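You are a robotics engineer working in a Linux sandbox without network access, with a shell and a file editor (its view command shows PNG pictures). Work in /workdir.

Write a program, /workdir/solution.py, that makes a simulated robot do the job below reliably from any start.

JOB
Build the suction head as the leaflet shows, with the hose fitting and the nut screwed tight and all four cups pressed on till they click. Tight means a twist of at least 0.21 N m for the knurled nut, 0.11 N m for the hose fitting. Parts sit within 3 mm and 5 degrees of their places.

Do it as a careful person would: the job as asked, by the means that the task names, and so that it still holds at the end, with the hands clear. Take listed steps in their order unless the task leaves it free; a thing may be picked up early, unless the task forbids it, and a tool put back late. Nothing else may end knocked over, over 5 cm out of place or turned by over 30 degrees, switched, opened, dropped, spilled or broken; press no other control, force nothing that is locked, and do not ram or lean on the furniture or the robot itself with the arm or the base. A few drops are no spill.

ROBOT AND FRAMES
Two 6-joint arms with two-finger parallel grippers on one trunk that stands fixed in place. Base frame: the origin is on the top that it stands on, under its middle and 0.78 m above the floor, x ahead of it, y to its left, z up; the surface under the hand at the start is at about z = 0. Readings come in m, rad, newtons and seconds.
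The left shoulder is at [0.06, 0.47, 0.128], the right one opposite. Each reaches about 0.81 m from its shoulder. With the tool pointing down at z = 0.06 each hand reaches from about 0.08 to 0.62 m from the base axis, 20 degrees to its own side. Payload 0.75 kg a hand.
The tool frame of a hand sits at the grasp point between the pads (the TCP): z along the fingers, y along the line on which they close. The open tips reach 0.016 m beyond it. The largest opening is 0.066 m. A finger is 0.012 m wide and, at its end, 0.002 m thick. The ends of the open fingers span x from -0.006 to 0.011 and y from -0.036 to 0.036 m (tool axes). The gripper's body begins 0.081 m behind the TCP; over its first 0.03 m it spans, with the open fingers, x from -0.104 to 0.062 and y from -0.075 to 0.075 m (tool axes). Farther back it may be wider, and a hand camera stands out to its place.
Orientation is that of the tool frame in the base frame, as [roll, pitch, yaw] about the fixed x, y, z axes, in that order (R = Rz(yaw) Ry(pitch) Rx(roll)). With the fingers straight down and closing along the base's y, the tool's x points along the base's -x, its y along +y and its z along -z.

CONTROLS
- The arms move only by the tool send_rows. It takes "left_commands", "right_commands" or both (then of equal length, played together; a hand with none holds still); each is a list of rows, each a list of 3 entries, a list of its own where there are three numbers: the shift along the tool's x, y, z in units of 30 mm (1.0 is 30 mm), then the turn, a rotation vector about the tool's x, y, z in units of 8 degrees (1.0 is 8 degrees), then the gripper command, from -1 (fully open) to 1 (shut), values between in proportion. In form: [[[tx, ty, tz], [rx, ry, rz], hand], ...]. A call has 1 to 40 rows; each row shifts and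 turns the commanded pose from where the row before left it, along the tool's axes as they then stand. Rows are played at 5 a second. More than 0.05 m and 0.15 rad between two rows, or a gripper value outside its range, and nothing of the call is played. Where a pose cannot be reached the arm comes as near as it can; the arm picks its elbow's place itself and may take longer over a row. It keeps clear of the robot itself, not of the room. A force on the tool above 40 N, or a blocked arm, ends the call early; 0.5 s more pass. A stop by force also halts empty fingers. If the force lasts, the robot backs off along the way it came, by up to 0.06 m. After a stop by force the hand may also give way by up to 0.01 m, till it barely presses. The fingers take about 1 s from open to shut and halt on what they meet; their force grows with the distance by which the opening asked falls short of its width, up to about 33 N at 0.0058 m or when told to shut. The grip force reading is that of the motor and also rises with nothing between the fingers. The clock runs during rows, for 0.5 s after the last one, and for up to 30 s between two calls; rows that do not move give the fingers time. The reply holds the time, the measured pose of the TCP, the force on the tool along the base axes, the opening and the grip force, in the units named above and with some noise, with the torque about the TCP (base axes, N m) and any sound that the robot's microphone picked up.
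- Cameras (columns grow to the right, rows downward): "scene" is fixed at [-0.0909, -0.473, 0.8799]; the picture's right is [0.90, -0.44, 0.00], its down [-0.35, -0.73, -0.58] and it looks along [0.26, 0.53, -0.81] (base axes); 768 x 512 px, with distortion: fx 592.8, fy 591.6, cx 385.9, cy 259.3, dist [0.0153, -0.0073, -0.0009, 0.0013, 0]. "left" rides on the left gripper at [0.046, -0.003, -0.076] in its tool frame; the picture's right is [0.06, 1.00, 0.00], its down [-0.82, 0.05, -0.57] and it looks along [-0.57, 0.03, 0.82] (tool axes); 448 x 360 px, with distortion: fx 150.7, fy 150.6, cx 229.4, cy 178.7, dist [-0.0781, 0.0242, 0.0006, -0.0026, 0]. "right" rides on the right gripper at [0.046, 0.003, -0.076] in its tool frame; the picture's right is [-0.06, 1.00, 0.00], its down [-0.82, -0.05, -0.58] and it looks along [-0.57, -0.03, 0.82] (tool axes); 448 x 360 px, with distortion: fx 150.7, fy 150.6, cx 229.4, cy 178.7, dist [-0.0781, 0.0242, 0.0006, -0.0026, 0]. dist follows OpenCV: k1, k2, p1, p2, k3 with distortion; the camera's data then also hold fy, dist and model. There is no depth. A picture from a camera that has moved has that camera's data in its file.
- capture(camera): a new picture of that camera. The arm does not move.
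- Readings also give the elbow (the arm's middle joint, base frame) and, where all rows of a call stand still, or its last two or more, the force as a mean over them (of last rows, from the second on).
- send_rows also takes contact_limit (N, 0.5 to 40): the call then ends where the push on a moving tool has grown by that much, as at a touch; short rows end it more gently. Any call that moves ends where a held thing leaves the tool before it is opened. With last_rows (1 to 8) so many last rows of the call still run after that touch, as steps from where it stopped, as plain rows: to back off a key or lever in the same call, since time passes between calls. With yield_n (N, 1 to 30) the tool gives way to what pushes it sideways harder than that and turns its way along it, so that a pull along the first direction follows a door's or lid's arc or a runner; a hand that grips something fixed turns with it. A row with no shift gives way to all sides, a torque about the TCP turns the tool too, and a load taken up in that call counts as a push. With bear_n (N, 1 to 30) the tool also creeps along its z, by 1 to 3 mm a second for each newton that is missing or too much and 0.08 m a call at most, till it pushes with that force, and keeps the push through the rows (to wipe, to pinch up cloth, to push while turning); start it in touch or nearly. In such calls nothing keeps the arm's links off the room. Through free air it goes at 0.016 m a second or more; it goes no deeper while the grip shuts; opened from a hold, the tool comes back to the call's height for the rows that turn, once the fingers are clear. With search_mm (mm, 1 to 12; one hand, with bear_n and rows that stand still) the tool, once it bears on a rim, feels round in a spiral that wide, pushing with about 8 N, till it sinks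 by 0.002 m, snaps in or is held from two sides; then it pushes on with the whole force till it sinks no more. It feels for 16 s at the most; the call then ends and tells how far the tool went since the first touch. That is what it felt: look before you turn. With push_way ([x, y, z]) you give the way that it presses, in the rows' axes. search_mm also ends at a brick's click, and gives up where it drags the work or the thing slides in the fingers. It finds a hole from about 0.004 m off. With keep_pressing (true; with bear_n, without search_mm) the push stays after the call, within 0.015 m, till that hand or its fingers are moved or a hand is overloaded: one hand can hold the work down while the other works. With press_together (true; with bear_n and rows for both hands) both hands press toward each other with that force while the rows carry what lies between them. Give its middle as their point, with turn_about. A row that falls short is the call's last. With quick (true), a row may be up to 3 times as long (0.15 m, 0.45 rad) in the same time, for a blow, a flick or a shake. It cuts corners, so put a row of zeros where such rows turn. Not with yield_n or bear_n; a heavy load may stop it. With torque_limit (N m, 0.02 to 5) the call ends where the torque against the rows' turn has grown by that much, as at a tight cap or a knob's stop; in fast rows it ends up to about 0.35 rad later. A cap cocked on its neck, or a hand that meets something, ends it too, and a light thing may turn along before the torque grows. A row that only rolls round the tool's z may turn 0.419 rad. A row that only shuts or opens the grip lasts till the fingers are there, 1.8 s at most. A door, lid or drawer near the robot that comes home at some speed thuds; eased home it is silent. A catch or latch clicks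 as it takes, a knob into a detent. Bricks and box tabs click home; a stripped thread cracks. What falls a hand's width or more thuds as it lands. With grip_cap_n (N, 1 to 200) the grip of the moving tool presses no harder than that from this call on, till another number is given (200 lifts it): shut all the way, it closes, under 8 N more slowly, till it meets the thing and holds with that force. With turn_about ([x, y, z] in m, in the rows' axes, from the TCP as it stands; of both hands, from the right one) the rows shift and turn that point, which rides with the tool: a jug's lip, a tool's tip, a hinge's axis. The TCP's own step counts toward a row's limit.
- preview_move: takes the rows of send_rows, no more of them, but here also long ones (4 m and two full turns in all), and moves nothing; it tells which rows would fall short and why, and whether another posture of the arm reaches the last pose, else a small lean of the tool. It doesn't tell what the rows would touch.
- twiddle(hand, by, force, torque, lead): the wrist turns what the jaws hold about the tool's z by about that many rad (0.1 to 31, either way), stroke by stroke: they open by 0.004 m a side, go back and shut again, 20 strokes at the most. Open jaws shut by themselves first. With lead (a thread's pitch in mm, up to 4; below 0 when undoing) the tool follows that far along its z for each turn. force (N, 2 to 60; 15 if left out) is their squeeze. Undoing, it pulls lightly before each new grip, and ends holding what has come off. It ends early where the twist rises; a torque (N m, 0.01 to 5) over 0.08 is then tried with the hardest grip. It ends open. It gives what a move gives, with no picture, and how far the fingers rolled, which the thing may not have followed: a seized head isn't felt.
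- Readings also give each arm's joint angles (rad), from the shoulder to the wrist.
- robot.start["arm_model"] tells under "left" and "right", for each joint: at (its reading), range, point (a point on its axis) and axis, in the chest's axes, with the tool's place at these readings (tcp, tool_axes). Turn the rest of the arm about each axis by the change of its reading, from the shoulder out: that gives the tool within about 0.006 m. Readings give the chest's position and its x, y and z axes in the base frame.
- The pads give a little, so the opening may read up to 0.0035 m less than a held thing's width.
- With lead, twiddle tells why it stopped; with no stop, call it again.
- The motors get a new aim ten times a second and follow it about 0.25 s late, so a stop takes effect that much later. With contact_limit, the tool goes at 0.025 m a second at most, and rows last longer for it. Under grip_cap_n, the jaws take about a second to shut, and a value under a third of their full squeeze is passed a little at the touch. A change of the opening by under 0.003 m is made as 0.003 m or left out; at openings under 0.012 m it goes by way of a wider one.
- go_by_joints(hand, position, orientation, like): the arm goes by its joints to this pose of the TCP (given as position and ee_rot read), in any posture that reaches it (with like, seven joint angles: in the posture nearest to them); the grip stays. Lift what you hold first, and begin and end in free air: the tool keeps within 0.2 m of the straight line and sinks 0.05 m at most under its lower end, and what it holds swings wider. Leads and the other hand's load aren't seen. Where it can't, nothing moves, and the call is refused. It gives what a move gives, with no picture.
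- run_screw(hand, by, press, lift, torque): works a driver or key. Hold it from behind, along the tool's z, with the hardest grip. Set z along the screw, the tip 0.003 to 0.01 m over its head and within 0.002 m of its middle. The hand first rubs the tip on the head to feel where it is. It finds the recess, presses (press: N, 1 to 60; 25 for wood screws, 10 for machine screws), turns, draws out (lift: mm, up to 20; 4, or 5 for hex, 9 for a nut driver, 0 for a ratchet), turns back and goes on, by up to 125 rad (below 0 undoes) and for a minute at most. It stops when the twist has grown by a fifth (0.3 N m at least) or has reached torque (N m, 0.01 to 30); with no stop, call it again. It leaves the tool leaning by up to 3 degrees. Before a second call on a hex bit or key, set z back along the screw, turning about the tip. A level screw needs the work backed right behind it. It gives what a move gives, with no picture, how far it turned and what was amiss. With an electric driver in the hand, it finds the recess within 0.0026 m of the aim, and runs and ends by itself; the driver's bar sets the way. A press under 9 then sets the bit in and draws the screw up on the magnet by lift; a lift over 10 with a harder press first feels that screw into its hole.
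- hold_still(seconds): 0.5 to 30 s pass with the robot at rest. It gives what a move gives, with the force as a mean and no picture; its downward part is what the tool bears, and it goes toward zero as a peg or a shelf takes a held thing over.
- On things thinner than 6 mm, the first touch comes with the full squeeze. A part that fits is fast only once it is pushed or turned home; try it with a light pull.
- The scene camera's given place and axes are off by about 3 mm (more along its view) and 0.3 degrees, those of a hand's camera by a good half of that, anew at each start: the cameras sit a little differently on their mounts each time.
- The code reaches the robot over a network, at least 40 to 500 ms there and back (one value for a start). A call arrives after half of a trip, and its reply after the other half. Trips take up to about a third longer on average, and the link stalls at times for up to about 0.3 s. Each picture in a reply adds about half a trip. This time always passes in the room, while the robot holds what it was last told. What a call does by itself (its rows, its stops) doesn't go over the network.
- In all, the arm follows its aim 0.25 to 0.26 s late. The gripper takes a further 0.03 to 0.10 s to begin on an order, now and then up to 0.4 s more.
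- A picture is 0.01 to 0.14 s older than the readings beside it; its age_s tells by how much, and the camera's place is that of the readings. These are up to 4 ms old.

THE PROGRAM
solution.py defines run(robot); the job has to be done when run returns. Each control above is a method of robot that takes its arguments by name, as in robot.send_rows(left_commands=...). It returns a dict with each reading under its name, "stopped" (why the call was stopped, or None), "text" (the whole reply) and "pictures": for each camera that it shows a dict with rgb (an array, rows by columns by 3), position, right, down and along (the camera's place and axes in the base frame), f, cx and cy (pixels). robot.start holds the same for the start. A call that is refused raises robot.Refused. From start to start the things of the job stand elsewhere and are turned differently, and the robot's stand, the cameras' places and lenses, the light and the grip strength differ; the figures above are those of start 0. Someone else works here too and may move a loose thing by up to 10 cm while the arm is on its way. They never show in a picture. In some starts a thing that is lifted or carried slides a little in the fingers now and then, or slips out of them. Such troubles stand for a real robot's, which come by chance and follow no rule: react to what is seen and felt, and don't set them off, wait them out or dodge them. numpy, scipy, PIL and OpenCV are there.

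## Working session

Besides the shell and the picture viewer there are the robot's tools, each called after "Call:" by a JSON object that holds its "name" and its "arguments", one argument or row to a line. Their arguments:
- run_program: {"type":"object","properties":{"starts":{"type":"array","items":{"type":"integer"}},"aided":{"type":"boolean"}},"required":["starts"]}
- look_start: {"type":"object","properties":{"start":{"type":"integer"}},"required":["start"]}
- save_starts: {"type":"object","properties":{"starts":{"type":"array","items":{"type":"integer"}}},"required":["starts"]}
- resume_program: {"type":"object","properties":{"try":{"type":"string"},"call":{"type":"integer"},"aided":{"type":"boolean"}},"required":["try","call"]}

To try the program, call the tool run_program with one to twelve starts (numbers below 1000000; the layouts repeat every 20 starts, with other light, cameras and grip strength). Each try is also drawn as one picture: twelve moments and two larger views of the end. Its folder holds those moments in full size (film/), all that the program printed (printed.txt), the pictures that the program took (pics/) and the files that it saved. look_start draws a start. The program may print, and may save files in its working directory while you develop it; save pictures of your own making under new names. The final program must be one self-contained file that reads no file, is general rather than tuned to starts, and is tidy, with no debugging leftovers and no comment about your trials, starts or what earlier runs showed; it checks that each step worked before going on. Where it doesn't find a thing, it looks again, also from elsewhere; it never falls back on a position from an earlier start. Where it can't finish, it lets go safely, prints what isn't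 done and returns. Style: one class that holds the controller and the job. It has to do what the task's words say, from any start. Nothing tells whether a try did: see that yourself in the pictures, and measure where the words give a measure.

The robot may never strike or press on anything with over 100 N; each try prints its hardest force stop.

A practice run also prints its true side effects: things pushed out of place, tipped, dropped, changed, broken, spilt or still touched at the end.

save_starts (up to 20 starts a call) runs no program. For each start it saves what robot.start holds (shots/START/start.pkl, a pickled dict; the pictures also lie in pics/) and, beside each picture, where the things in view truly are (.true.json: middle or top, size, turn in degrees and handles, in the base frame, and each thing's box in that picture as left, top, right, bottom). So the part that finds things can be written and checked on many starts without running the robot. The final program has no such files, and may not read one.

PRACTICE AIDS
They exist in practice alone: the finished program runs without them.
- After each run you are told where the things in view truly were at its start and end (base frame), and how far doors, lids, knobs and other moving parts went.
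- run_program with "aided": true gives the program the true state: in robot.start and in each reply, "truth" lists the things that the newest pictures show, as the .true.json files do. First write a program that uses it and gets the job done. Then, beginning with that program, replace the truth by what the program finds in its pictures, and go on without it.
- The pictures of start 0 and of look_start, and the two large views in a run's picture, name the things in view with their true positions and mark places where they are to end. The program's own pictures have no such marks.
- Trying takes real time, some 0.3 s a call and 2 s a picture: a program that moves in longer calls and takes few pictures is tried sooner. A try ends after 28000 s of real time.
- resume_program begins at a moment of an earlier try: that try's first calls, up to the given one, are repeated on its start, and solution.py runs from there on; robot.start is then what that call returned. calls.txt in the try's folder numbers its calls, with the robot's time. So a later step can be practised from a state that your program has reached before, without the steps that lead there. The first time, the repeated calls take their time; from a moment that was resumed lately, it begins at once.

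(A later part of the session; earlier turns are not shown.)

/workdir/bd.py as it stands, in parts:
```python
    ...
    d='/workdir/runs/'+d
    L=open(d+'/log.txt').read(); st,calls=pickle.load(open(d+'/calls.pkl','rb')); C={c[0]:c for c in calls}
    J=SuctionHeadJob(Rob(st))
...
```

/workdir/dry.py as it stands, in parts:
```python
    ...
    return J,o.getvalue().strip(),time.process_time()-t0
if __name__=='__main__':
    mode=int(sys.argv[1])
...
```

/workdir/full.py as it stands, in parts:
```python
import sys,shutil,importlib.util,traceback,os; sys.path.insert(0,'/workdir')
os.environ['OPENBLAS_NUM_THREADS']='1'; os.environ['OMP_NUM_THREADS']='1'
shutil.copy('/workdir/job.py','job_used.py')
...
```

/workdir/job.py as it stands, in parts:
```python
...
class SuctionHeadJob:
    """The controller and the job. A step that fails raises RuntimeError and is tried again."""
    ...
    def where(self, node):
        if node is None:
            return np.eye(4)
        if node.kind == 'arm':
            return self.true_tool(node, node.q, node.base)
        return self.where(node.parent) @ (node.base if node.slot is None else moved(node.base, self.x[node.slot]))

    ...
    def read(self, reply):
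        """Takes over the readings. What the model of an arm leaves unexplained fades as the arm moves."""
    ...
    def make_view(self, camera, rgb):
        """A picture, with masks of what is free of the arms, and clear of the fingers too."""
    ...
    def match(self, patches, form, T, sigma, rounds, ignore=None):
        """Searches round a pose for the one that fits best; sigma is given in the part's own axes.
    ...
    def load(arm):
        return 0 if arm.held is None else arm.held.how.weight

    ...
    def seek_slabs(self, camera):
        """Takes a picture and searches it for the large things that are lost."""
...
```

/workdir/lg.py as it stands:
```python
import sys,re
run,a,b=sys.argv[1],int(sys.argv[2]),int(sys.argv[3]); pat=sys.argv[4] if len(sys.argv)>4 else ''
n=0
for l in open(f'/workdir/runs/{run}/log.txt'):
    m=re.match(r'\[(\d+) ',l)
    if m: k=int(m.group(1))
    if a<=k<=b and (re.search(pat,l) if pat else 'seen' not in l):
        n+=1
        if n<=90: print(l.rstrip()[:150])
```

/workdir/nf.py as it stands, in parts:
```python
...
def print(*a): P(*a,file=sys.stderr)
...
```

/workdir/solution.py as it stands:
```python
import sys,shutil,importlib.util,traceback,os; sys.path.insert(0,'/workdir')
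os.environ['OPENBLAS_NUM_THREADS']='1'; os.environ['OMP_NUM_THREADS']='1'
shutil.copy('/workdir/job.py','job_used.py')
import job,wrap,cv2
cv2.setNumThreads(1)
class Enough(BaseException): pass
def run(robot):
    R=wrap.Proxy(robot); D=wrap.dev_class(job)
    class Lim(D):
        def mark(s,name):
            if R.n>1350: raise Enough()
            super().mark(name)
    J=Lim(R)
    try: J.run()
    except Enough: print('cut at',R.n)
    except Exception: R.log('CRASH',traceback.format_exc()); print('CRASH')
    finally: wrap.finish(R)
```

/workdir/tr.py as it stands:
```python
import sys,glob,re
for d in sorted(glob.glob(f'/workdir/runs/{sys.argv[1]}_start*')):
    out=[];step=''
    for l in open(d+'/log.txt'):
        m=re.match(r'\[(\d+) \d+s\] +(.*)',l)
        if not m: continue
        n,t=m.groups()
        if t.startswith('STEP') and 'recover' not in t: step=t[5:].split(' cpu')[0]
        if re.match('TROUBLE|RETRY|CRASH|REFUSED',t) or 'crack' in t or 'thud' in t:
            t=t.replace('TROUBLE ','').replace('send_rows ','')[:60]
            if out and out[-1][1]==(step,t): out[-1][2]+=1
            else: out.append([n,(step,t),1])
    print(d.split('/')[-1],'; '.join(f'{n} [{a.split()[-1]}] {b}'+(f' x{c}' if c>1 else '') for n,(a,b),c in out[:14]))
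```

```bash
cd /workdir && cp final_050.py solution.py; python3 tr.py 052; python3 lg.py 052_start301 0 330; cat vw.py ov.py sc.py
```

```text
052_start294 
052_start301 103 [ready] the left hand met something; 154 [ready] the block is not where it was x2; 242 [ready] the left hand met something; 297 [ready] the block is not where it was x2; 384 [ready] the left hand met something; 435 [ready] the block is not where it was x2; 523 [ready] the left hand met something; 868 [fitting] the fitting is not where it was; 924 [fitting] RETRY fitting 2.76; 935 [fitting] RETRY fitting 2.79; 945 [fitting] RETRY fitting 2.31; 946 [fitting] the fitting does not go on; 1008 [fitting] the block is not where it was x4; 1287 [fitting] the left hand met something
052_start302 352 [nut] the nut slipped out of the fingers; 382 [nut] a place cannot be looked at
052_start303 
052_start304 142 [gasket] the gasket slipped out of the fingers; 570 [cups] the cup is not where it was
052_start305 158 [fitting] the fitting is not on its thread x2; 387 [fitting] the right hand met something; 475 [fitting] the fitting is not on its thread; 584 [fitting] RETRY fitting 3.31; 595 [fitting] RETRY fitting 2.97; 606 [fitting] RETRY fitting 3.01; 607 [fitting] the fitting does not go on; 720 [fitting] the fitting is not on its thread; 772 [fitting] the right hand met something; 819 [fitting] the fitting is not where it was; 930 [fitting] RETRY fitting 3.73; 943 [fitting] RETRY fitting 4.03; 957 [fitting] RETRY fitting 4.02; 958 [fitting] the fitting does not go on
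052_start306 
052_start307 120 [fitting] RETRY fitting 3.44; 133 [fitting] RETRY fitting 3.18; 144 [fitting] RETRY fitting 3.03; 145 [fitting] the fitting does not go on
052_start308 
052_start321 
[1 1s] STEP find the parts cpu 0
[6 10s] seek board scene 0.66 [354.  -21.2  -0. ]
[6 10s] seek gasket scene 0.81 [428.9 104.3  14. ]
[6 10s] seek plate scene 0.78 [ 429.4 -144.2   14.1]
[6 10s] seek block scene 1.07 [296.6  13.6  39.2]
[28 50s] spot stem [327.2 217.1  12. ] 0.53 37 0.18 103
[28 50s] spot stem [264.3 306.3  22. ] 0.51 -73 0.08 90
[28 50s] spot stem [244.9 315.3  22. ] 0.51 -67 0.09 102
[28 50s] spot stem [321.8 329.3  12. ] 0.37 126 0.32 104
[28 50s] spot stem [231.4 342.6  50. ] 0.25 29 0.25 95
[28 50s] spot stem [316.9 407.7  50. ] 0.21 -70 0.04 88
[28 50s] spot stem [312.3 138.4  50. ] 0.15 -118 0.05 93
[28 50s] spot cup [ 284.1 -260.    34. ] 0.75 624 0.68 0
[28 50s] spot cup [ 443.5 -313.1   34. ] 0.72 324 0.5 0
[28 50s] spot cup [ 301.8 -327.5   22. ] 0.68 299 0.52 0
[28 50s] spot cup [ 221.7 -370.9   22. ] 0.67 325 0.53 73
[28 50s] spot cup [ 463.4 -362.9   12. ] 0.52 -1 0.15 85
[28 50s] spot cup [ 267.1 -200.9   50. ] 0.3 -113 0.05 74
[28 50s] spot cup [531.8  92.4  12. ] 0.24 0 -0.2 86
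[28 50s] spot nut [268.4  66.8  34. ] 0.34 29 0.21 74
[28 50s] spot nut [267.1  35.9  50. ] 0.34 -13 0.13 42
[28 50s] spot nut [431.6 238.7  22. ] 0.33 78 0.33 45
[28 50s] spot nut [282.4 109.8  12. ] 0.32 22 0.2 106
[28 50s] spot nut [ 233.3 -353.8   12. ] 0.31 0 0.0 180
[28 50s] spot nut [ 269.4 -105.3   12. ] 0.26 17 0.18 77
[28 50s] spot nut [451.2 323.9  12. ] 0.26 19 0.22 38
[28 50s] spot nut [415.7 196.2  34. ] 0.26 17 0.19 136
[28 50s] spot fitting [385.5 133.2  12. ] 1.08 -41 0.11 70
[28 50s] spot fitting [385.8 114.6  12. ] 1.08 -34 0.11 75
[28 50s] spot fitting [385.6 155.5  12. ] 1.07 -35 0.12 51
[28 50s] spot fitting [353. 132.  50.] 1.02 14 0.16 53
[51 120s]    shows fitting 1034 0.14 [ 2.5 -1.9  2. ]
[51 120s]    shows nut 487 0.3 [0.6 1.8 1.5]
[51 120s]    shows cup 587 0.34 [ 0.  -0.1  1. ]
[51 120s]    shows stem 356 0.07 [-0.5 -5.2  2.2]
[51 120s]    shows cup 787 0.56 [ 1.2 -1.  -0.6]
[51 120s]    shows stem 1240 0.13 [1.8 1.5 5.1]
[51 120s]    shows cup 608 0.49 [0.4 0.2 0.5]
[51 120s]    shows stem 870 0.35 [-0.  2.  5.]
[51 120s]    shows cup 947 0.6 [ 0.3 -1.2 -1.1]
[51 120s] spot stem [303.7 217.5  50. ] 0.51 186 0.28 0
[51 120s] spot stem [270.5 308.6  22. ] 0.46 168 0.27 0
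[51 120s] spot stem [251.7 312.7  22. ] 0.46 1 0.15 86
[51 120s] spot stem [291.  318.1  12. ] 0.32 26 0.17 0
[51 120s] spot stem [349.5 346.   12. ] 0.27 0 0.0 91
[51 120s] spot stem [349.5 345.7  12. ] 0.26 0 0.0 92
[52 127s] STEP lay the block ready cpu 46
[56 135s]    refit block 169.0 0.17
[58 141s] seek block scene 0.84 [267.6 -18.5  40.1]
[60 145s] seek block left 0.4 [210.  -67.7  30.3]
[62 148s] seek block left 0.94 [264.5  10.6  39.7]
[84 189s] block at [262.3   9.7  47.3] [0.1 0.6]
[84 189s] move block left 1.55 0.00011459665254114654 [247.1 -24.1  37.9]
[84 189s] route 5 -0.91 strain 0.0 q2 [77.6 60.7 77.8 63. ] q3 72.81 z 120.7
[88 203s]    approach left 14 [ 0.   0.4 -3.1]
[92 210s]    approach left 0 [-0.4  0.6 -0. ]
[94 213s]    shut 55.9
[94 213s] take block gap 0.0559 centred by -0.17
[95 213s]    load block [17.7 -0.  -5.3] [-0.  -0.2]
[96 218s] route 62 -0.73 strain 0.0 q2 [66.2 66.2 78.4 78.4] q3 88.95 z 80.0
[98 222s]    load block [18.  -0.  -5.1] [ 0.8 -0. ]
[100 227s]    approach left 8.0 [-1.  -1.7 -4.6]
[101 227s]    load block [18.2  0.  -4.9] [1.5 0.1]
[103 232s] TROUBLE the left hand met something
[104 234s] STEP recover cpu 56
[104 234s] route 142 -6.72 strain 0.97 q2 [81.1 63.4 81.1 65.5] q3 85.15 z 80.45
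[105 237s]    send_rows stopped in row 8 (left hand): the force on the tool passed its limit at 40 N (the readings are from after the stop)
[106 238s] route 142 -6.66 strain 0.97 q2 [82.  65.1 82.  65.5] q3 87.77 z 60.24
[107 241s]    send_rows stopped in row 6 (left hand): the force on the tool passed its limit at 40 N (the readings are from after the stop)
[108 242s] route 142 -6.49 strain 0.95 q2 [80.3 65.1 80.3 65.5] q3 90.69 z 60.07
[110 246s]    load block [18.6  0.  -4.6] [ 3. -0.]
[112 251s]    approach left 8.0 [ 1.5 -2.1  4.2]
[113 251s]    load block [18.6  0.  -4.5] [ 3.2 -0.1]
[115 256s]    approach left 2.0 [-1.4  1.5 -2.2]
[115 256s] line up block
[146 311s]    shows fitting 843 0.1 [4.2 2.4 3. ]
[146 311s]    shows nut 468 0.2 [0.5 1.2 1.9]
[146 311s]    shows stem 1145 0.09 [3.3 2.  3.9]
[146 311s]    shows cup 796 0.52 [0.3 0.2 0.6]
[146 311s]    shows stem 1047 0.26 [ 1.5 -1.1  0.9]
[146 311s]    shows cup 685 0.58 [ 0.6 -0.8  0.1]
[146 311s]    shows stem 1707 0.37 [ 2.5 -0.3  0.4]
[146 311s]    shows cup 776 0.5 [ 0.2 -0.4 -0.3]
[146 311s]    shows stem 680 0.37 [ 2.7  3.  -0.1]
[146 311s]    shows cup 1099 0.73 [ 0.5 -0.5  0. ]
[146 311s] spot stem [238.2 321.4  22. ] 0.46 82 0.28 0
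[146 311s] spot stem [301.2 303.7  22. ] 0.46 -23 0.12 101
[146 311s] spot stem [330.9 229.2  22. ] 0.4 0 0.0 91
[146 311s] spot stem [351.6 342.7  12. ] 0.36 15 0.17 97
[147 317s] STEP lay the block ready cpu 66
import sys,glob,re,job,wrap,numpy as np,os
from job import *
np.set_printoptions(precision=2,suppress=True,linewidth=200)
def pairs(run):
    pics=[p for p in sorted(glob.glob(f'runs/{run}/pics/*.png'),key=lambda p:int(os.path.basename(p).split('_')[0])) if '/000_' not in p]
    st=sorted(glob.glob(f'runs/{run}/st/[0-9]*_*.pkl'),key=lambda p:int(os.path.basename(p).split('_')[0]))
    return [(int(os.path.basename(f).split('_')[0]),f,p) for f,p in zip(st,pics)]
def views(run,a,b):
    """replays observe() for pictures a..b; gives the last state and the views"""
    out=[]
    for n,f,p in pairs(run):
        if not a<=n<=b: continue
        cam=re.search(r'_(\w+)\.pkl',os.path.basename(f)).group(1); assert cam in p,(f,p)
        J=wrap.restore(f,job); c=J.scene if cam=='scene' else [x for x in J.arms if x.name==cam][0].camera
        J.snap=lambda c:J.make_view(c,cv2.imread(p)[...,::-1].copy()); v=J.seek_slabs(c); v.n=n; out.append(v)
    return J,out
def crop(J,v,point,half=30,k=4,kind=None,things=()):
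    C=J.where(J.board)@v.eye; loc=apply(inv(C),point); px=project(v.lens,loc)
    if loc[2]<.02 or not within(v.free,px[None])[0]: return None
    im=(v.image[...,::-1]*255).astype(np.uint8); M=np.array([[k,0,k*(half-px[0])],[0,k,k*(half-px[1])]],float)
    out=cv2.warpAffine(im,M,(2*half*k,2*half*k),flags=cv2.INTER_CUBIC)
    for t in things:
        T=J.where(t) if not isinstance(t,tuple) else t[1]; f=t.shape if not isinstance(t,tuple) else t[0]
        pts=outline(f,apply(inv(T),C[:3,3]))[0] if hasattr(f,'profile') else f.edges[:,:3]
        for q in project(v.lens,apply(inv(C)@T,pts)): cv2.circle(out,tuple(int(x) for x in M@[*q,1]),1,(255,0,255),-1)
    cv2.putText(out,str(v.n),(3,14),0,.5,(0,255,0),1)
    if kind:
        l=cv2.warpAffine((likeness(v.image,v.wood,kind)*255).astype(np.uint8),M,out.shape[:2]); out=np.vstack([out,cv2.cvtColor(l,8)])
    return out
def row(ims,n=8):
    ims=[i for i in ims if i is not None][:n]; return np.hstack(ims+[ims[0]*0]*(n-len(ims)))
"""ov.py RUN n1 n2 ... : pictures with the fitted model drawn on"""
import sys,vw,job,cv2,numpy as np
from job import *
run=sys.argv[1]; ims=[]
for n in map(int,sys.argv[2:]):
    nxt=[m for m,f,p in vw.pairs(run) if m>=n][0]
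    J,V=vw.views(run,nxt,nxt); v=V[0]; k=530/v.image.shape[1]*1.0
    for t in J.slabs:
        if not t.lost and t is not J.board and v.scores[t][0]>=30 and v.scores[t][1]<=.5: J.confirm(v,t)
    im=cv2.resize((v.image[...,::-1]**.8*255).astype(np.uint8),None,fx=k,fy=k,interpolation=cv2.INTER_CUBIC); C=J.where(v.camera)
    for t in J.slabs+J.parts:
        if t.lost: continue
        T=J.where(t); pts=outline(t.shape,apply(inv(T),C[:3,3]))[0][::2] if t in J.parts else J.edges_of(v,t)[:,:3]
        pts=apply(T,pts); pts=pts[J.visible(v,t,pts)] if len(pts) else pts
        for q in project(v.lens,apply(inv(C),pts)): cv2.circle(im,tuple(int(x) for x in (q+.5)*k),1,dict(block=(255,0,255),gasket=(0,255,255),plate=(255,128,0),board=(0,255,0)).get(t.kind,(255,255,0)),-1)
    cv2.putText(im,f'{nxt} '+' '.join(f'{t.kind[:3]} {c}:{s:.2f}' for t,(c,s) in v.scores.items()),(3,14),0,.45,(0,255,0),1)
    im=im[:int(os.environ.get('H',300))] if (os:=__import__('os')) else im
    ims.append(np.pad(im,((0,int(os.environ.get("H",300))-im.shape[0]),(0,530-im.shape[1]),(0,0))))
while len(ims)%3: ims.append(ims[0]*0)
cv2.imwrite('v/ov.png',np.vstack([np.hstack(ims[i:i+3]) for i in range(0,len(ims),3)]))
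"""sc.py run:n ... : crops of the first scene picture after call n"""
import sys,vw,job,wrap,cv2,numpy as np
from job import *
ims=[]
for a in sys.argv[1:]:
    run,n=a.split(':'); n=int(n)
    m,f,p=[x for x in vw.pairs(run) if x[0]>=n and 'scene' in x[1]][0]
    J=wrap.restore(f,job); im=cv2.imread(p); C=J.where(J.scene); c=project(J.scene.lens,apply(inv(C),np.array([.28,-.03,.02]))); 
    k=530/ (J.scene.lens.fx*.55/norm(C[:3,3]-[.28,-.03,0])); M=np.array([[k,0,265-k*c[0]],[0,k,165-k*c[1]]])
    im=cv2.warpAffine(im,M,(530,330),flags=cv2.INTER_CUBIC); cv2.putText(im,f'{run[-3:]}:{m}',(3,16),0,.6,(0,255,0),2); ims.append(im)
while len(ims)%3: ims.append(ims[0]*0)
cv2.imwrite('v/sc.png',np.vstack([np.hstack(ims[i:i+3]) for i in range(0,len(ims),3)]))
```

```bash
cd /workdir && python3 lg.py 052_start305 0 420
```

```text
[1 1s] STEP find the parts cpu 0
[6 9s] seek board scene 0.81 [338.9 -81.9  -0. ]
[6 9s] seek gasket scene 0.97 [413.9  43.9  14. ]
[6 9s] seek plate scene 0.85 [ 415.  -205.8   14. ]
[6 9s] seek block scene 0.9 [244.2 -35.2  39.2]
[28 46s] spot stem [431. 186.  12.] 0.73 343 0.51 0
[28 46s] spot stem [216.7  60.4  22. ] 0.72 521 0.52 0
[28 46s] spot stem [351.6 210.5  22. ] 0.66 273 0.52 0
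[28 46s] spot stem [217.4 162.4  22. ] 0.58 312 0.4 0
[28 46s] spot stem [333.3 142.3  50. ] 0.09 -119 0.07 89
[28 46s] spot stem [278.8 108.5  12. ] 0.07 -49 0.12 94
[28 46s] spot stem [211.8 261.2  12. ] 0.07 -68 0.06 93
[28 46s] spot cup [ 228.6 -225.7   34. ] 0.85 408 0.5 0
[28 46s] spot cup [ 297.2 -222.    22. ] 0.83 468 0.62 0
[28 46s] spot cup [ 355.3 -291.1   22. ] 0.82 552 0.61 0
[28 46s] spot cup [ 399.6 -367.    22. ] 0.81 352 0.54 0
[28 46s] spot cup [ 288.2 -175.2   50. ] 0.23 -72 0.08 75
[28 46s] spot cup [ 388.1 -213.8   12. ] 0.1 -61 0.06 68
[28 46s] spot cup [ 387.2 -176.5   12. ] 0.1 -36 0.1 0
[28 46s] spot nut [317.4 126.8  12. ] 0.5 375 0.64 0
[28 46s] spot nut [184.6 -93.5  22. ] 0.49 18 0.17 63
[28 46s] spot nut [183.7 -17.   12. ] 0.47 14 0.17 96
[28 46s] spot nut [226.  165.3  50. ] 0.27 0 0.0 90
[28 46s] spot nut [ 302.7 -234.3   12. ] 0.27 0 0.0 0
[28 46s] spot nut [  83.7 -533.3   50. ] 0.25 0 -0.15 0
[28 46s] spot nut [454.9  88.   12. ] 0.25 77 0.31 37
[28 46s] spot nut [ 237.3 -236.2   12. ] 0.25 0 0.0 180
[28 46s] spot fitting [ 445.  -408.2   22. ] 0.21 21 0.21 99
[29 77s] STEP lay the block ready cpu 34
[33 84s] block at [234.1 -34.5  36.7] [-1.   0.5]
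[33 84s] move block right 2.41 0.00011459665254114654 [308.2 -10.4  38. ]
[37 97s]    approach right 14 [-0.4 -0.7  0.2]
[41 103s]    approach right 0 [ 0.2 -0.6 -0.6]
[43 106s]    shut 55.8
[43 106s] take block gap 0.0558 centred by -0.49
[44 106s]    load block [-12.1  -0.2  -3.6] [ 0.1 -0.2]
[45 110s] route 21 1.26 strain 0.0 q2 [45.  45.  61.9 61.9] q3 114.39 z 100.23
[47 117s]    load block [-11.9  -0.2  -3.8] [ 0.8 -0.1]
[49 121s]    approach right 8.0 [0.3 0.4 1. ]
[50 121s]    load block [-11.9  -0.3  -3.8] [ 0.8 -0. ]
[52 126s]    approach right 2.0 [-0.2 -0.5  0.1]
[52 126s] line up block
[60 138s] block at [308.5  -9.8  38. ] [ 0.  -0.3]
[61 140s] STEP put in the hose fitting cpu 41
[61 140s] route 5 -0.73 strain 0.0 q2 [78.6 15.4 78.6 38.5] q3 81.55 z 166.01
[65 148s] inspect fitting 263 0.42 [ 442.  -375.3   16.6] [-0.1  2.7 -3.3] 90
[65 148s] move fitting right 1.95 30.0 [ 304.3 -319.7    5.8]
[65 148s] route 14 -0.45 strain 0.0 q2 [31.5 11.1 54.  54. ] q3 165.26 z 162.19
[67 156s]    shows fitting 522 0.57 [-0.5  2.  -1. ]
[69 161s]    approach right 14 [-1.7  0.8 -0.8]
[70 161s]    shows fitting 484 0.49 [ 0.2  1.7 -0.6]
[73 167s]    approach right 0 [ 0.9 -0.6 -0.3]
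[75 170s]    shut 23.5
[75 170s] take fitting gap 0.0235 centred by -0.55
[77 173s] route 5 -0.15 strain 0.0 q2 [55.1  3.  55.1 30.3] q3 171.37 z 160.0
[81 184s]    approach right 8.0 [-0.9 -0.5  1.1]
[84 188s]    approach right 2.0 [0.1 0.3 1.1]
[84 188s] line up fitting
[92 199s] inspect fitting 285 0.46 [ 304.8 -319.9    6. ] [ 1.   0.1 -0.1] 0
[92 199s] fetch fitting right 3.18 0.00011459665254114654
[94 202s]    shows fitting 353 0.64 [0.1 0.1 1.7]
[96 206s]    approach right 14 [-0.  -1.2  0.5]
[97 206s]    shows fitting 407 0.58 [-0.1  0.   2.1]
[100 212s]    approach right 0 [-0.4 -0.6  0.3]
[102 215s]    shut 20.4
[102 215s] take fitting gap 0.0204 centred by -1.18
[108 224s]    approach right 15.5 [ 0.2 -1.4 -1. ]
[111 229s]    approach right 9.5 [ 1.  -0.4 -0.4]
[111 229s] line up fitting
[113 236s] shake 0 from 9.94 to 8.64 [120.5  -0.    1.1]
[114 240s] shake 1 from 8.64 to 8.64 [121.5  -0.2   1.1]
[115 245s] shake 2 from 8.64 to 0.3 [124.8  -1.1  -7.2]
[115 245s] sunk fitting 0.3 4.5
[120 254s]    shows fitting 366 0.67 [ 0.  -1.3 -0.7]
[121 256s] STEP tighten the hose fitting cpu 46
[123 260s]    shows fitting 345 0.66 [-0.9 -1.8 -0.1]
[125 265s]    approach right 14 [ 0.8 -1.7 -1. ]
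[126 265s]    shows fitting 398 0.66 [-0.7 -1.6 -0.6]
[129 271s]    approach right 0 [ 0.   0.4 -0.6]
[132 276s]    shut 20.4
[133 288s] stroke False False turned 4.40 total 6.90 twist 0.07 gap 0.0204 [124.2   0.4  26.6]
[136 294s]    shut 20.4
[137 307s] stroke False False turned 5.23 total 12.13 twist 0.14 gap 0.0204 [124.   -0.3  26. ]
[140 314s]    shut 20.4
[141 327s] stroke False False turned 5.21 total 17.34 twist 0.09 gap 0.0204 [123.9   0.4  25.5]
[144 334s]    shut 20.4
[145 348s] stroke False False turned 5.22 total 22.56 twist 0.12 gap 0.0204 [123.2   0.1  24.5]
[148 354s]    shut 20.4
[149 368s] stroke False False turned 5.24 total 27.80 twist 0.14 gap 0.0204 [123.8  -0.7  23.8]
[152 375s]    shut 20.7
```

```bash
cd /workdir && H=400 python3 ov.py 052_start301 6 8 10 12 14 16 19 21 23 && python3 lg.py 052_start301 0 60 seen | head -30; grep -n "def observe" -A32 src/e_look.py | grep -n note
```

```text
[6 10s]    seen board 0:0.00 block 0:0.00 gasket 0:0.00 plate 0:0.00
[8 15s]    seen board 149:0.36 block 84:0.29 gasket 86:0.66 plate 0:0.00
[10 17s]    seen board 193:0.45 block 128:0.28 gasket 91:0.65 plate 0:0.00
[12 20s]    seen board 191:0.37 block 173:0.20 gasket 90:0.52 plate 132:0.59
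[14 23s]    seen board 91:0.47 block 158:0.16 gasket 95:0.63 plate 99:0.53
[16 27s]    seen board 183:0.44 block 167:0.31 gasket 64:0.56 plate 52:0.29
[19 34s]    seen board 61:1.00 block 79:0.92 gasket 0:0.00 plate 74:0.89
[21 36s]    seen board 94:0.93 block 197:0.92 gasket 0:0.00 plate 89:0.91
[23 39s]    seen board 116:0.95 block 156:0.93 gasket 132:0.96 plate 99:0.98
[25 42s]    seen board 61:0.97 block 159:0.88 gasket 91:0.97 plate 94:0.95
[27 46s]    seen board 215:0.90 block 219:0.88 gasket 51:0.88 plate 108:0.91
[29 50s]    seen board 152:0.96 block 149:0.99 gasket 132:0.98 plate 143:0.87
[31 83s]    seen board 213:0.53 block 60:0.33 gasket 143:0.72 plate 45:0.19
[33 86s]    seen board 230:0.31 block 19:0.50 gasket 141:0.71 plate 78:0.45
[35 88s]    seen board 157:0.15 block 187:0.22 gasket 93:0.52 plate 132:0.58
[37 91s]    seen board 201:0.32 block 176:0.15 gasket 56:0.75 plate 132:0.45
[39 96s]    seen board 202:0.29 block 113:0.14 gasket 97:0.52 plate 0:0.00
[42 103s]    seen board 89:0.93 block 0:0.00 gasket 42:0.95 plate 132:0.95
[44 105s]    seen board 132:0.95 block 26:0.85 gasket 87:0.92 plate 132:1.00
[46 108s]    seen board 205:0.92 block 159:0.91 gasket 137:0.93 plate 100:1.00
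[48 111s]    seen board 131:0.89 block 159:0.84 gasket 132:0.92 plate 55:1.00
[50 115s]    seen board 89:0.98 block 66:0.86 gasket 0:0.00 plate 145:0.96
[54 131s]    seen board 82:0.36 block 160:0.17 gasket 65:0.16 plate 33:0.59
[56 135s]    seen board 60:0.57 block 173:0.16 gasket 40:0.17 plate 172:0.33
[58 141s]    seen board 145:0.94 block 0:0.00 gasket 132:0.96 plate 143:0.85
[60 145s]    seen board 150:0.49 block 0:0.00 gasket 86:0.61 plate 0:0.00
25:28-        self.note('   seen', *[f'{t.kind} {count}:{share:.2f}' for t, (count, share) in view.scores.items()])
```

View /workdir/v/ov.png

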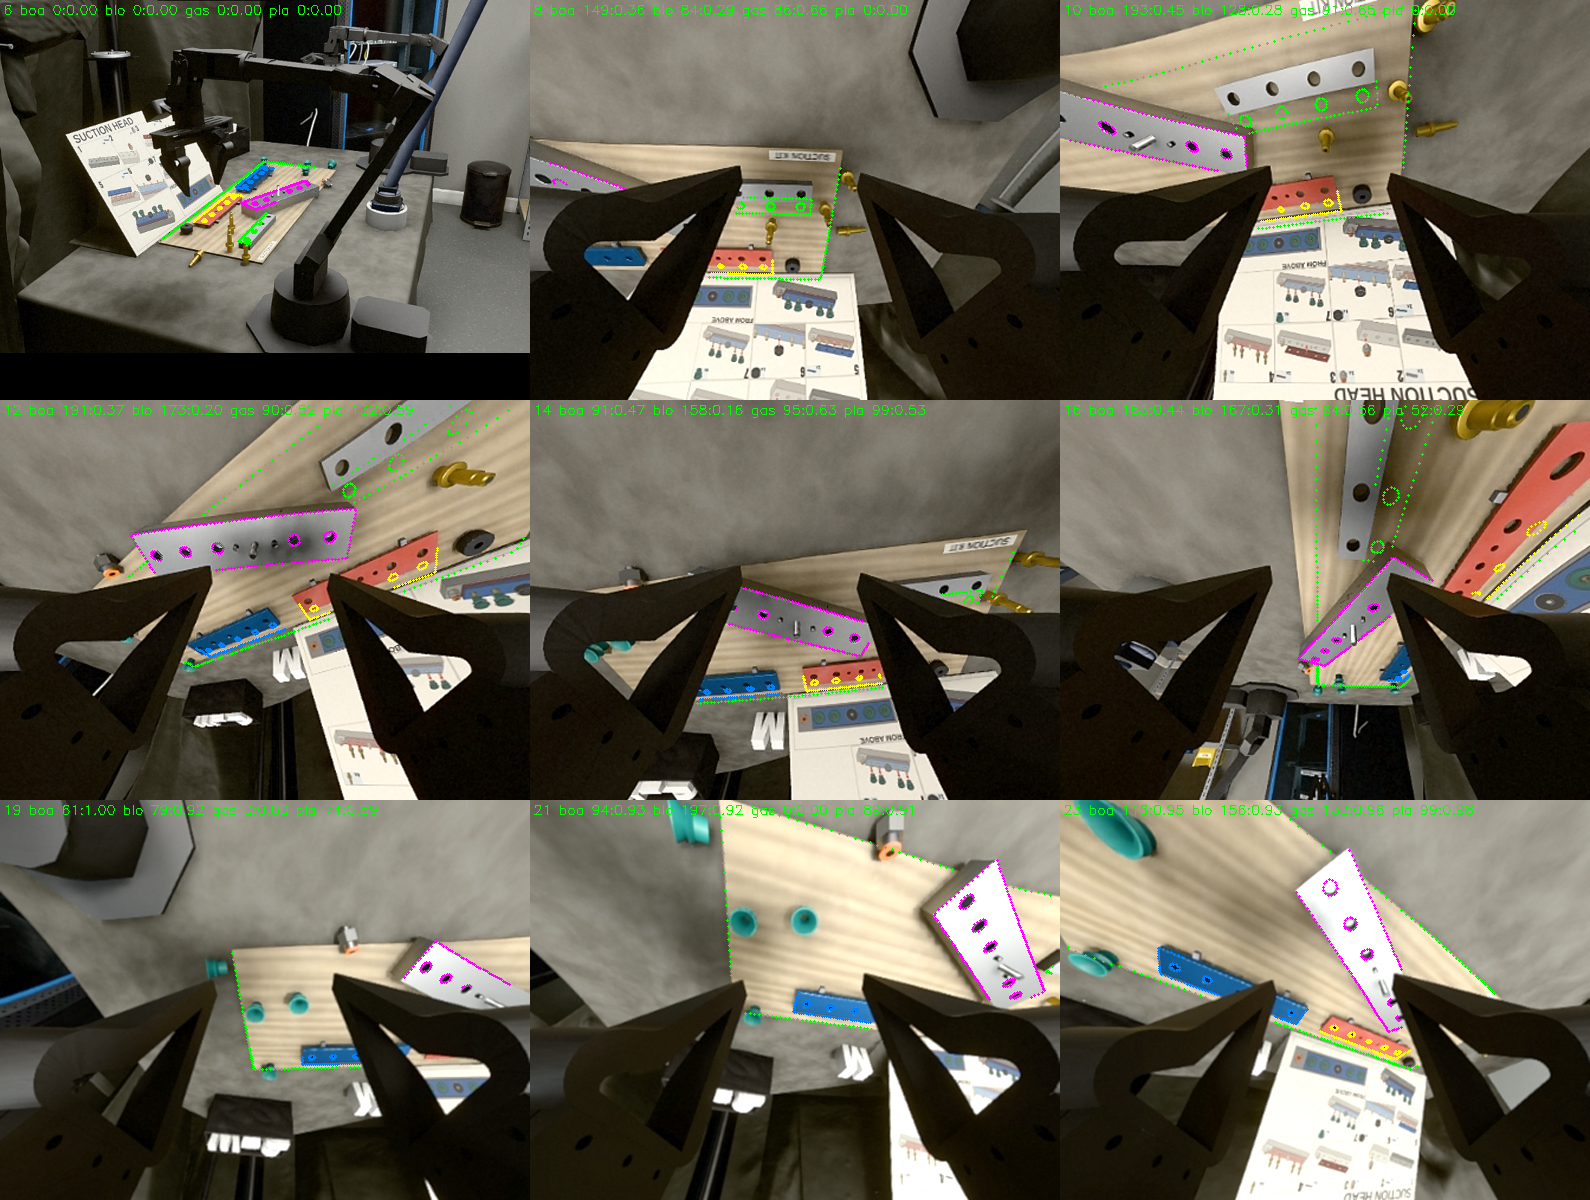

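```bash
cd /workdir && python3 - <<'E'
import glob,re,os
tot=0;bad=0
for d in sorted(glob.glob('runs/0[3-5]*_start*')):
    if not os.path.exists(d+'/log.txt') or int(d[5:8])<34: continue
    L=[]
    for l in open(d+'/log.txt'):
        m=re.match(r'\[(\d+) \d+s\] +seen board (\d+):([\d.]+) block (\d+):([\d.]+) gasket (\d+):([\d.]+) plate (\d+):([\d.]+)',l)
        if m: L.append([float(x) for x in m.groups()])
    tot+=len(L)
    b=[(int(r[0]),int(r[1]),r[2]) for r in L if r[1]>=60 and r[2]<.6]
    bad+=len(b)
    if b: print(d[5:],len(L),len(b),b[:5])
print(tot,bad)
E
python3 lg.py 052_start305 152 400 | grep -v "approach\|route\|spot" | cut -c1-130 | head -70
```

```text
034_start88 135 2 [(33, 61, 0.56), (65, 105, 0.44)]
034_start92 156 3 [(107, 62, 0.52), (124, 69, 0.57), (394, 66, 0.58)]
038_start101 1121 1 [(37, 71, 0.43)]
038_start107 314 1 [(55, 112, 0.56)]
038_start108 1037 563 [(10, 89, 0.5), (12, 117, 0.55), (14, 166, 0.25), (16, 125, 0.32), (19, 107, 0.55)]
039_start108 180 2 [(33, 60, 0.58), (65, 104, 0.52)]
039_start121 224 2 [(33, 67, 0.36), (154, 90, 0.57)]
039_start136 205 1 [(260, 72, 0.56)]
041_start149 160 1 [(74, 67, 0.54)]
041_start153 156 2 [(96, 78, 0.58), (543, 94, 0.52)]
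041_start160 148 11 [(12, 126, 0.32), (146, 75, 0.56), (149, 69, 0.53), (165, 78, 0.54), (255, 126, 0.59)]
041_start165 165 1 [(10, 205, 0.44)]
042_start129 334 1 [(667, 65, 0.58)]
042_start172 274 3 [(19, 70, 0.51), (160, 71, 0.49), (806, 108, 0.58)]
042_start174 216 6 [(174, 193, 0.32), (185, 76, 0.24), (187, 112, 0.2), (190, 268, 0.31), (192, 96, 0.21)]
042_start178 229 3 [(316, 62, 0.56), (463, 102, 0.56), (732, 165, 0.52)]
042_start181 213 1 [(37, 66, 0.47)]
043_start172 198 2 [(19, 69, 0.54), (392, 60, 0.58)]
043_start207 258 1 [(1017, 81, 0.54)]
043_start209 505 3 [(66, 74, 0.55), (332, 88, 0.45), (335, 76, 0.51)]
043_start214 299 1 [(19, 99, 0.25)]
043_start216 641 5 [(532, 73, 0.59), (822, 74, 0.58), (881, 149, 0.59), (1201, 74, 0.58), (1459, 74, 0.59)]
044_start216 111 1 [(635, 91, 0.53)]
045_start220 141 3 [(247, 124, 0.47), (250, 125, 0.51), (261, 133, 0.4)]
045_start225 135 1 [(8, 143, 0.34)]
045_start227 162 1 [(532, 82, 0.45)]
045_start228 165 3 [(12, 141, 0.46), (47, 82, 0.43), (466, 94, 0.59)]
045_start229 168 1 [(327, 148, 0.23)]
045_start232 156 1 [(25, 60, 0.53)]
047_start249 173 2 [(66, 76, 0.59), (70, 61, 0.49)]
049_start225 20 1 [(8, 144, 0.32)]
049_start249 20 1 [(62, 76, 0.59)]
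050_start273 227 2 [(82, 110, 0.59), (97, 63, 0.33)]
052_start301 497 189 [(8, 149, 0.36), (10, 193, 0.45), (12, 191, 0.37), (14, 91, 0.47), (16, 183, 0.44)]
052_start308 135 2 [(12, 122, 0.49), (60, 77, 0.52)]
052_start321 142 5 [(37, 61, 0.38), (438, 171, 0.34), (441, 145, 0.36), (450, 175, 0.47), (545, 94, 0.43)]
24696 829
[152 375s]    shut 20.7
[153 388s] stroke False False turned 5.22 total 33.02 twist -0.01 gap 0.0204 [123.3  -0.2  23.2]
[156 394s]    shut 20.7
[157 408s] stroke False False turned 5.22 total 38.24 twist 0.11 gap 0.0204 [123.7   0.2  22.6]
[158 409s] TROUBLE the fitting is not on its thread
[159 410s] STEP recover cpu 47
[186 453s]    shows fitting 1036 0.42 [ 1.4 -0.7  1. ]
[186 453s]    shows nut 683 0.65 [-0.4  0.  -0.3]
[186 453s]    shows stem 957 0.43 [ 1.3  1.1 -0.8]
[186 453s]    shows cup 1029 0.66 [ 0.4 -1.1 -1.1]
[186 453s]    shows stem 647 0.53 [ 1.  -0.1 -0.1]
[186 453s]    shows cup 803 0.6 [-0.   0.1  0.1]
[186 453s]    shows stem 869 0.54 [ 1.5  0.5 -0.2]
[186 453s]    shows cup 1100 0.66 [ 0.1 -0.5  0.4]
[186 453s]    shows stem 1382 0.55 [ 0.2 -0.5 -0.8]
[186 453s]    shows cup 881 0.67 [ 0.5 -0.1 -1.1]
[187 455s] STEP put in the hose fitting cpu 49
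[191 461s]    fits [(209, 0.37), (192, 0.36)]
[191 461s] inspect fitting 209 0.37 [ 319.4 -118.8   39.4] [10.1 12.8  9.5] 38
[191 461s] move fitting right 2.85 20.0 [239.6 -80.1   6. ]
[193 468s]    shows fitting 362 0.6 [ 0.6  0.8 -1.7]
[196 472s]    shows fitting 360 0.44 [ 1.   1.9 -2.6]
[201 481s]    shut 22.1
[201 481s] take fitting gap 0.0221 centred by -4.05
[210 495s] line up fitting
[218 506s]    fits [(-25, 0.12), (92, 0.29)]
[218 506s] inspect fitting 92 0.29 [241.8 -86.3  16.1] [ 4.3 -6.4  8.5] 88
[218 506s] move fitting right 2.71 90.0 [ 276.7 -262.8   17. ]
[220 511s]    shows fitting 369 0.3 [-0.4 -0.4 -0.5]
[223 515s]    shows fitting 416 0.35 [-0.1 -0.4 -0.9]
[228 524s]    shut 23.1
[228 524s] take fitting gap 0.0231 centred by -1.05
[237 541s] line up fitting
[245 553s]    fits [(177, 0.36), (177, 0.36)]
[245 553s] inspect fitting 177 0.36 [ 275.9 -260.9   17.5] [-0.3  1.9  0. ] 91
[245 553s] move fitting right 1.59 45.0 [ 256.5 -169.7    5.8]
[247 563s]    shows fitting 474 0.55 [-1.   0.8 -1.3]
[250 567s]    shows fitting 462 0.57 [-1.5  0.8 -1.6]
[255 576s]    shut 23.5
[255 576s] take fitting gap 0.0235 centred by -0.012150706291411828
[264 593s] line up fitting
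[272 605s] inspect fitting 478 0.66 [ 257.4 -169.1    6. ] [ 1.   1.3 -0. ] 0
[272 605s] fetch fitting right 3.14 0.00011459665254114654
[274 611s]    shows fitting 346 0.57 [ 0.  -1.4  0.4]
[277 615s]    shows fitting 399 0.54 [ 0.2 -1.3 -0. ]
[282 624s]    shut 20.4
[282 624s] take fitting gap 0.0204 centred by -0.42
[291 638s] line up fitting
[292 640s] sunk fitting 3.03 4.5
[297 649s]    shows fitting 347 0.71 [-0.4 -0.9 -1.4]
[298 650s] STEP tighten the hose fitting cpu 63
[300 656s]    shows fitting 341 0.38 [-0.5 -1.3 -3.5]
[303 661s]    shows fitting 384 0.37 [-0.7 -1.5 -4.6]
[309 672s]    shut 20.7
[310 684s] stroke False False turned 5.29 total 7.78 twist 0.03 gap 0.0204 [122.6  -0.   27.3]
[313 690s]    shut 20.7
[314 703s] stroke False False turned 5.23 total 13.00 twist 0.03 gap 0.0204 [122.3   0.7  26.9]
[317 710s]    shut 20.4
[318 723s] stroke False False turned 5.22 total 18.23 twist 0.14 gap 0.0204 [123.1   0.5  26.1]
[321 730s]    shut 20.4
[322 743s] stroke False False turned 5.23 total 23.46 twist 0.08 gap 0.0204 [123.4  -0.   25. ]
[325 749s]    shut 20.4
[326 765s] stroke False False turned 5.22 total 28.68 twist 0.07 gap 0.0204 [122.3   0.9  24.7]
[329 771s]    shut 20.4
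[330 785s] stroke False False turned 5.22 total 33.89 twist 0.07 gap 0.0204 [122.7   0.8  23.2]
[333 791s]    shut 20.4
[334 804s] stroke False False turned 5.24 total 39.14 twist 0.08 gap 0.0204 [123.2   0.6  22.5]
[335 806s] TROUBLE the fitting is not on its thread
[336 807s] STEP recover cpu 63
[363 850s]    shows fitting 860 0.37 [ 0.9 -1.6  0. ]
```

```bash
cd /workdir && cat > rp.py <<'E'
"""replays the first survey of logged runs with the current job.py; optional extra calibration error"""
import os; os.environ['OPENBLAS_NUM_THREADS']='1'
import sys,glob,pickle,cv2,numpy as np,importlib,time
cv2.setNumThreads(1)
np.set_printoptions(precision=2,suppress=True,linewidth=200)
job=importlib.import_module(os.environ.get('JOB','job'))
class Fake:
    class Refused(Exception): pass
def replay(d,extra=0,seed=0,upto=None,verbose=False,hook=None):
    start,calls=pickle.load(open(d+'/calls.pkl','rb'))
    pics=[p for p in sorted(glob.glob(d+'/pics/*.png'),key=lambda p:int(os.path.basename(p).split('_')[0])) if '/000_' not in p]
    R=Fake(); R.start=start; J=job.SuctionHeadJob(R)
    if verbose: J.note=lambda *a:print(*a)
    if extra:
        rng=np.random.default_rng(seed)
        for s in [a.errors for a in J.arms]+[J.scene.slot]: J.x[s]+=extra*np.sqrt(np.diag(J.P)[s])*rng.normal(size=s.stop-s.start)
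    k=0; out=[]
    for n,name,kw,r in calls:
        if name!='capture': J.read(r); continue
        c=J.scene if kw['camera']=='scene' else [a for a in J.arms if a.name==kw['camera']][0].camera
        im=cv2.imread(pics[k])[...,::-1].copy(); k+=1
        J.snap=lambda c:J.make_view(c,im)
        if hook: hook(J,c,n)
        v=J.seek_slabs(c); v.n=n; out.append(v)
        if k>=(upto or 11): break
    return J,out
def pooled(v):
    c,s=np.transpose(list(v.scores.values())); return c@s/max(c.sum(),1)
def one(a):
    d,extra,seed=a
    try: J,V=replay(d,extra,seed)
    except Exception as e: return d,seed,repr(e)
    return d,seed,[pooled(v) for v in V[1:]],J.where(J.board)[:2,3]*1e3,J.where(J.block)[:2,0]
if __name__=='__main__':
    from multiprocessing import Pool
    D=[d for p in sys.argv[1].split(',') for d in sorted(glob.glob(f'runs/{p}*')) if os.path.exists(d+'/calls.pkl')]
    extra=float(sys.argv[2]); seeds=eval(sys.argv[3]) if len(sys.argv)>3 else [0]
    bad=poor=tot=0; t=time.time()
    for r in Pool(2).imap(one,[(d,extra,1000*s+i) for i,d in enumerate(D) for s in seeds]):
        if len(r)==3: print(r); continue
        d,seed,s,b,ax=r; s=np.array(s); tot+=1; poor+=(s<.65).sum()
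        bad+=(s[3:5]<.65).all() or (s[8:10]<.65).all()
        if (s<.65).any(): print(d[5:],seed,s,b.round())
    print('runs',tot,'locked wrong',bad,'poor views',poor,'secs',round(time.time()-t))
E
cp job.py job_050.py; cp -r src src_050; python3 rp.py 052,050,045 0; python3 rp.py 052,050,045 1
```

```text
052_start301 1 [0.42 0.44 0.39 0.41 0.4  0.93 0.92 0.95 0.93 0.89] [342. -20.]
050_start174 10 [0.97 0.92 0.95 0.96 0.88 0.59 0.87 0.94 0.92 0.88] [278. -64.]
050_start269 17 [0.94 0.96 0.96 0.95 0.89 0.65 0.99 0.98 0.95 0.97] [347. -17.]
050_start274 19 [0.97 0.91 0.96 0.96 0.86 0.63 0.91 0.98 0.94 0.9 ] [278. -64.]
045_start225 24 [0.38 0.99 0.96 0.97 0.94 0.95 1.   0.98 0.95 0.96] [329. -82.]
045_start228 26 [0.98 0.99 0.68 0.86 0.7  0.85 0.72 0.63 0.63 0.7 ] [297. -65.]
runs 34 locked wrong 1 poor views 11 secs 51
052_start294 0 [1.   0.96 0.96 0.96 0.89 0.63 0.28 0.94 0.97 0.37] [280. -59.]
052_start301 1 [0.63 0.39 0.36 0.51 0.32 0.74 0.66 0.59 0.66 0.51] [355. -18.]
052_start305 5 [0.64 0.36 0.59 0.69 0.57 0.33 0.4  0.29 0.38 0.52] [339. -96.]
052_start308 8 [0.95 0.95 0.3  0.89 0.78 0.93 0.81 0.95 0.9  0.89] [290. -71.]
050_start174 10 [0.39 0.4  0.23 0.3  0.47 0.72 0.89 0.94 0.93 0.88] [280. -66.]
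050_start205 11 [0.98 0.99 0.95 0.96 0.64 0.64 0.99 0.99 0.97 0.97] [330. -83.]
050_start265 14 [0.34 0.35 0.35 0.3  0.62 0.5  0.92 0.95 0.94 0.95] [334. -80.]
045_start227 25 [0.36 0.52 0.37 0.27 0.32 0.9  0.9  0.87 0.92 0.86] [296. -20.]
045_start229 27 [0.96 0.99 0.83 0.86 0.87 0.56 0.46 0.28 0.53 0.37] [346. -20.]
045_start232 29 [0.86 0.88 0.84 0.78 0.74 0.51 0.43 0.36 0.21 0.26] [340. -66.]
045_start234 31 [0.83 0.96 0.98 0.97 0.92 0.43 0.93 0.97 0.95 0.91] [280. -64.]
runs 34 locked wrong 7 poor views 49 secs 57
```

```bash
cd /workdir && python3 lg.py 052_start305 0 125 seen | cut -c1-100 | head -30; python3 lg.py 052_start307 95 215 | grep -v "route\|spot\|shows \(cup\|stem\|nut\)" | cut -c1-130 | head -60
```

```text
[6 9s]    seen board 0:0.00 block 0:0.00 gasket 0:0.00 plate 0:0.00
[8 14s]    seen board 129:0.99 block 65:0.54 gasket 75:1.00 plate 0:0.00
[10 16s]    seen board 199:0.99 block 106:0.78 gasket 86:1.00 plate 0:0.00
[12 19s]    seen board 156:0.95 block 131:0.70 gasket 104:1.00 plate 130:0.91
[14 21s]    seen board 134:1.00 block 182:0.63 gasket 89:1.00 plate 79:1.00
[16 25s]    seen board 205:0.89 block 140:0.69 gasket 76:0.87 plate 75:0.84
[19 31s]    seen board 59:0.91 block 33:0.85 gasket 0:0.00 plate 65:0.75
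[21 33s]    seen board 79:0.75 block 68:0.74 gasket 0:0.00 plate 81:0.83
[23 36s]    seen board 105:0.76 block 137:0.71 gasket 119:0.94 plate 100:0.99
[25 38s]    seen board 58:0.98 block 152:0.66 gasket 80:0.91 plate 99:0.98
[27 42s]    seen board 239:0.94 block 174:0.62 gasket 85:0.98 plate 104:0.90
[31 81s]    seen board 190:0.89 block 90:0.74 gasket 53:0.94 plate 9:1.00
[33 84s]    seen board 67:1.00 block 127:0.71 gasket 91:1.00 plate 53:0.89
[35 92s]    seen board 40:0.97 block 169:0.71 gasket 142:0.99 plate 0:0.00
[38 97s]    seen board 39:1.00 block 158:0.70 gasket 142:0.71 plate 0:0.00
[44 106s]    seen board 0:0.00 block 139:0.73 gasket 136:0.96 plate 0:0.00
[47 117s]    seen board 137:0.97 block 139:0.71 gasket 58:0.91 plate 9:1.00
[50 121s]    seen board 160:0.99 block 139:0.75 gasket 47:0.83 plate 0:0.00
[58 135s]    seen board 196:0.95 block 63:0.58 gasket 81:0.94 plate 0:0.00
[60 138s]    seen board 121:1.00 block 86:0.86 gasket 145:0.95 plate 35:0.77
[63 146s]    seen board 28:1.00 block 0:0.00 gasket 0:0.00 plate 0:0.00
[65 148s]    seen board 13:1.00 block 0:0.00 gasket 0:0.00 plate 0:0.00
[67 156s]    seen board 105:0.78 block 137:0.74 gasket 183:0.64 plate 149:0.71
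[70 161s]    seen board 118:0.96 block 136:0.60 gasket 88:0.33 plate 166:0.65
[76 170s]    seen board 64:0.92 block 9:0.56 gasket 0:0.00 plate 0:0.00
[79 179s]    seen board 58:0.95 block 0:0.00 gasket 0:0.00 plate 69:0.96
[82 184s]    seen board 43:0.93 block 0:0.00 gasket 0:0.00 plate 57:0.93
[90 197s]    seen board 44:1.00 block 17:0.14 gasket 0:0.00 plate 119:0.97
[92 199s]    seen board 40:1.00 block 0:0.00 gasket 0:0.00 plate 34:1.00
[94 202s]    seen board 33:1.00 block 15:0.21 gasket 0:0.00 plate 42:0.95
[95 186s] inspect fitting 334 0.51 [ 292.2 -269.4    6. ] [-0.3 -0.2 -0.5] 0
[95 186s] fetch fitting right 2.74 0.00011459665254114654
[97 189s]    shows fitting 345 0.51 [ 0.2 -0.  -0.4]
[99 193s]    approach right 14 [-1.7 -0.8 -0.2]
[100 193s]    shows fitting 409 0.48 [-0.4 -0.2 -0. ]
[103 198s]    approach right 0 [-0.1 -0.5 -0.4]
[105 201s]    shut 20.5
[105 201s] take fitting gap 0.0205 centred by -0.6
[111 210s]    approach right 15.5 [-0.6  0.6  1.8]
[114 214s]    approach right 9.5 [-0.9 -0.4 -1.4]
[114 214s] line up fitting
[117 222s] shake 0 from 7.63 to 8.54 [122.2   0.4   1. ]
[118 227s] shake 1 from 8.54 to 8.64 [120.9  -2.3   1.1]
[119 231s] shake 2 from 8.64 to 8.24 [123.4  -1.5   0.7]
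[120 236s] shake 3 from 8.24 to 7.94 [120.8  -0.    0.4]
[120 236s] sunk fitting 7.94 4.5
[120 236s] RETRY fitting 3.44
[125 242s]    approach right 15.5 [-0.6  1.1  2.5]
[128 246s]    approach right 9.5 [0.2 0.6 1.2]
[128 246s] line up fitting
[130 252s] shake 0 from 8.25 to 12.59 [122.8  -0.8   5.1]
[131 257s] shake 1 from 12.59 to 7.52 [120.1  -0.6   0. ]
[133 263s] shake 0 from 7.52 to 7.68 [123.1  -0.5   0.2]
[133 263s] sunk fitting 7.68 4.5
[133 263s] RETRY fitting 3.18
[138 270s]    approach right 15.5 [-0.9  1.5  4.3]
[141 273s]    approach right 9.5 [-1.   0.4 -1.5]
[141 273s] line up fitting
[144 282s] shake 0 from 6.63 to 7.53 [121.6   0.2   0. ]
[144 282s] sunk fitting 7.53 4.5
[144 282s] RETRY fitting 3.03
[145 283s] TROUBLE the fitting does not go on
[146 284s] STEP recover cpu 50
[151 293s]    approach right 8.0 [0.4 0.5 0.4]
[154 297s]    approach right 2.0 [ 0.1 -0.1  1.6]
[154 297s] line up fitting
[185 337s]    shows fitting 1127 0.54 [-0.1 -0.8  1. ]
[186 339s] STEP put in the hose fitting cpu 53
[190 343s] inspect fitting -73 0.05 [ 332.9 -271.    15.2] [40.4 -1.7  9.9] 84
```

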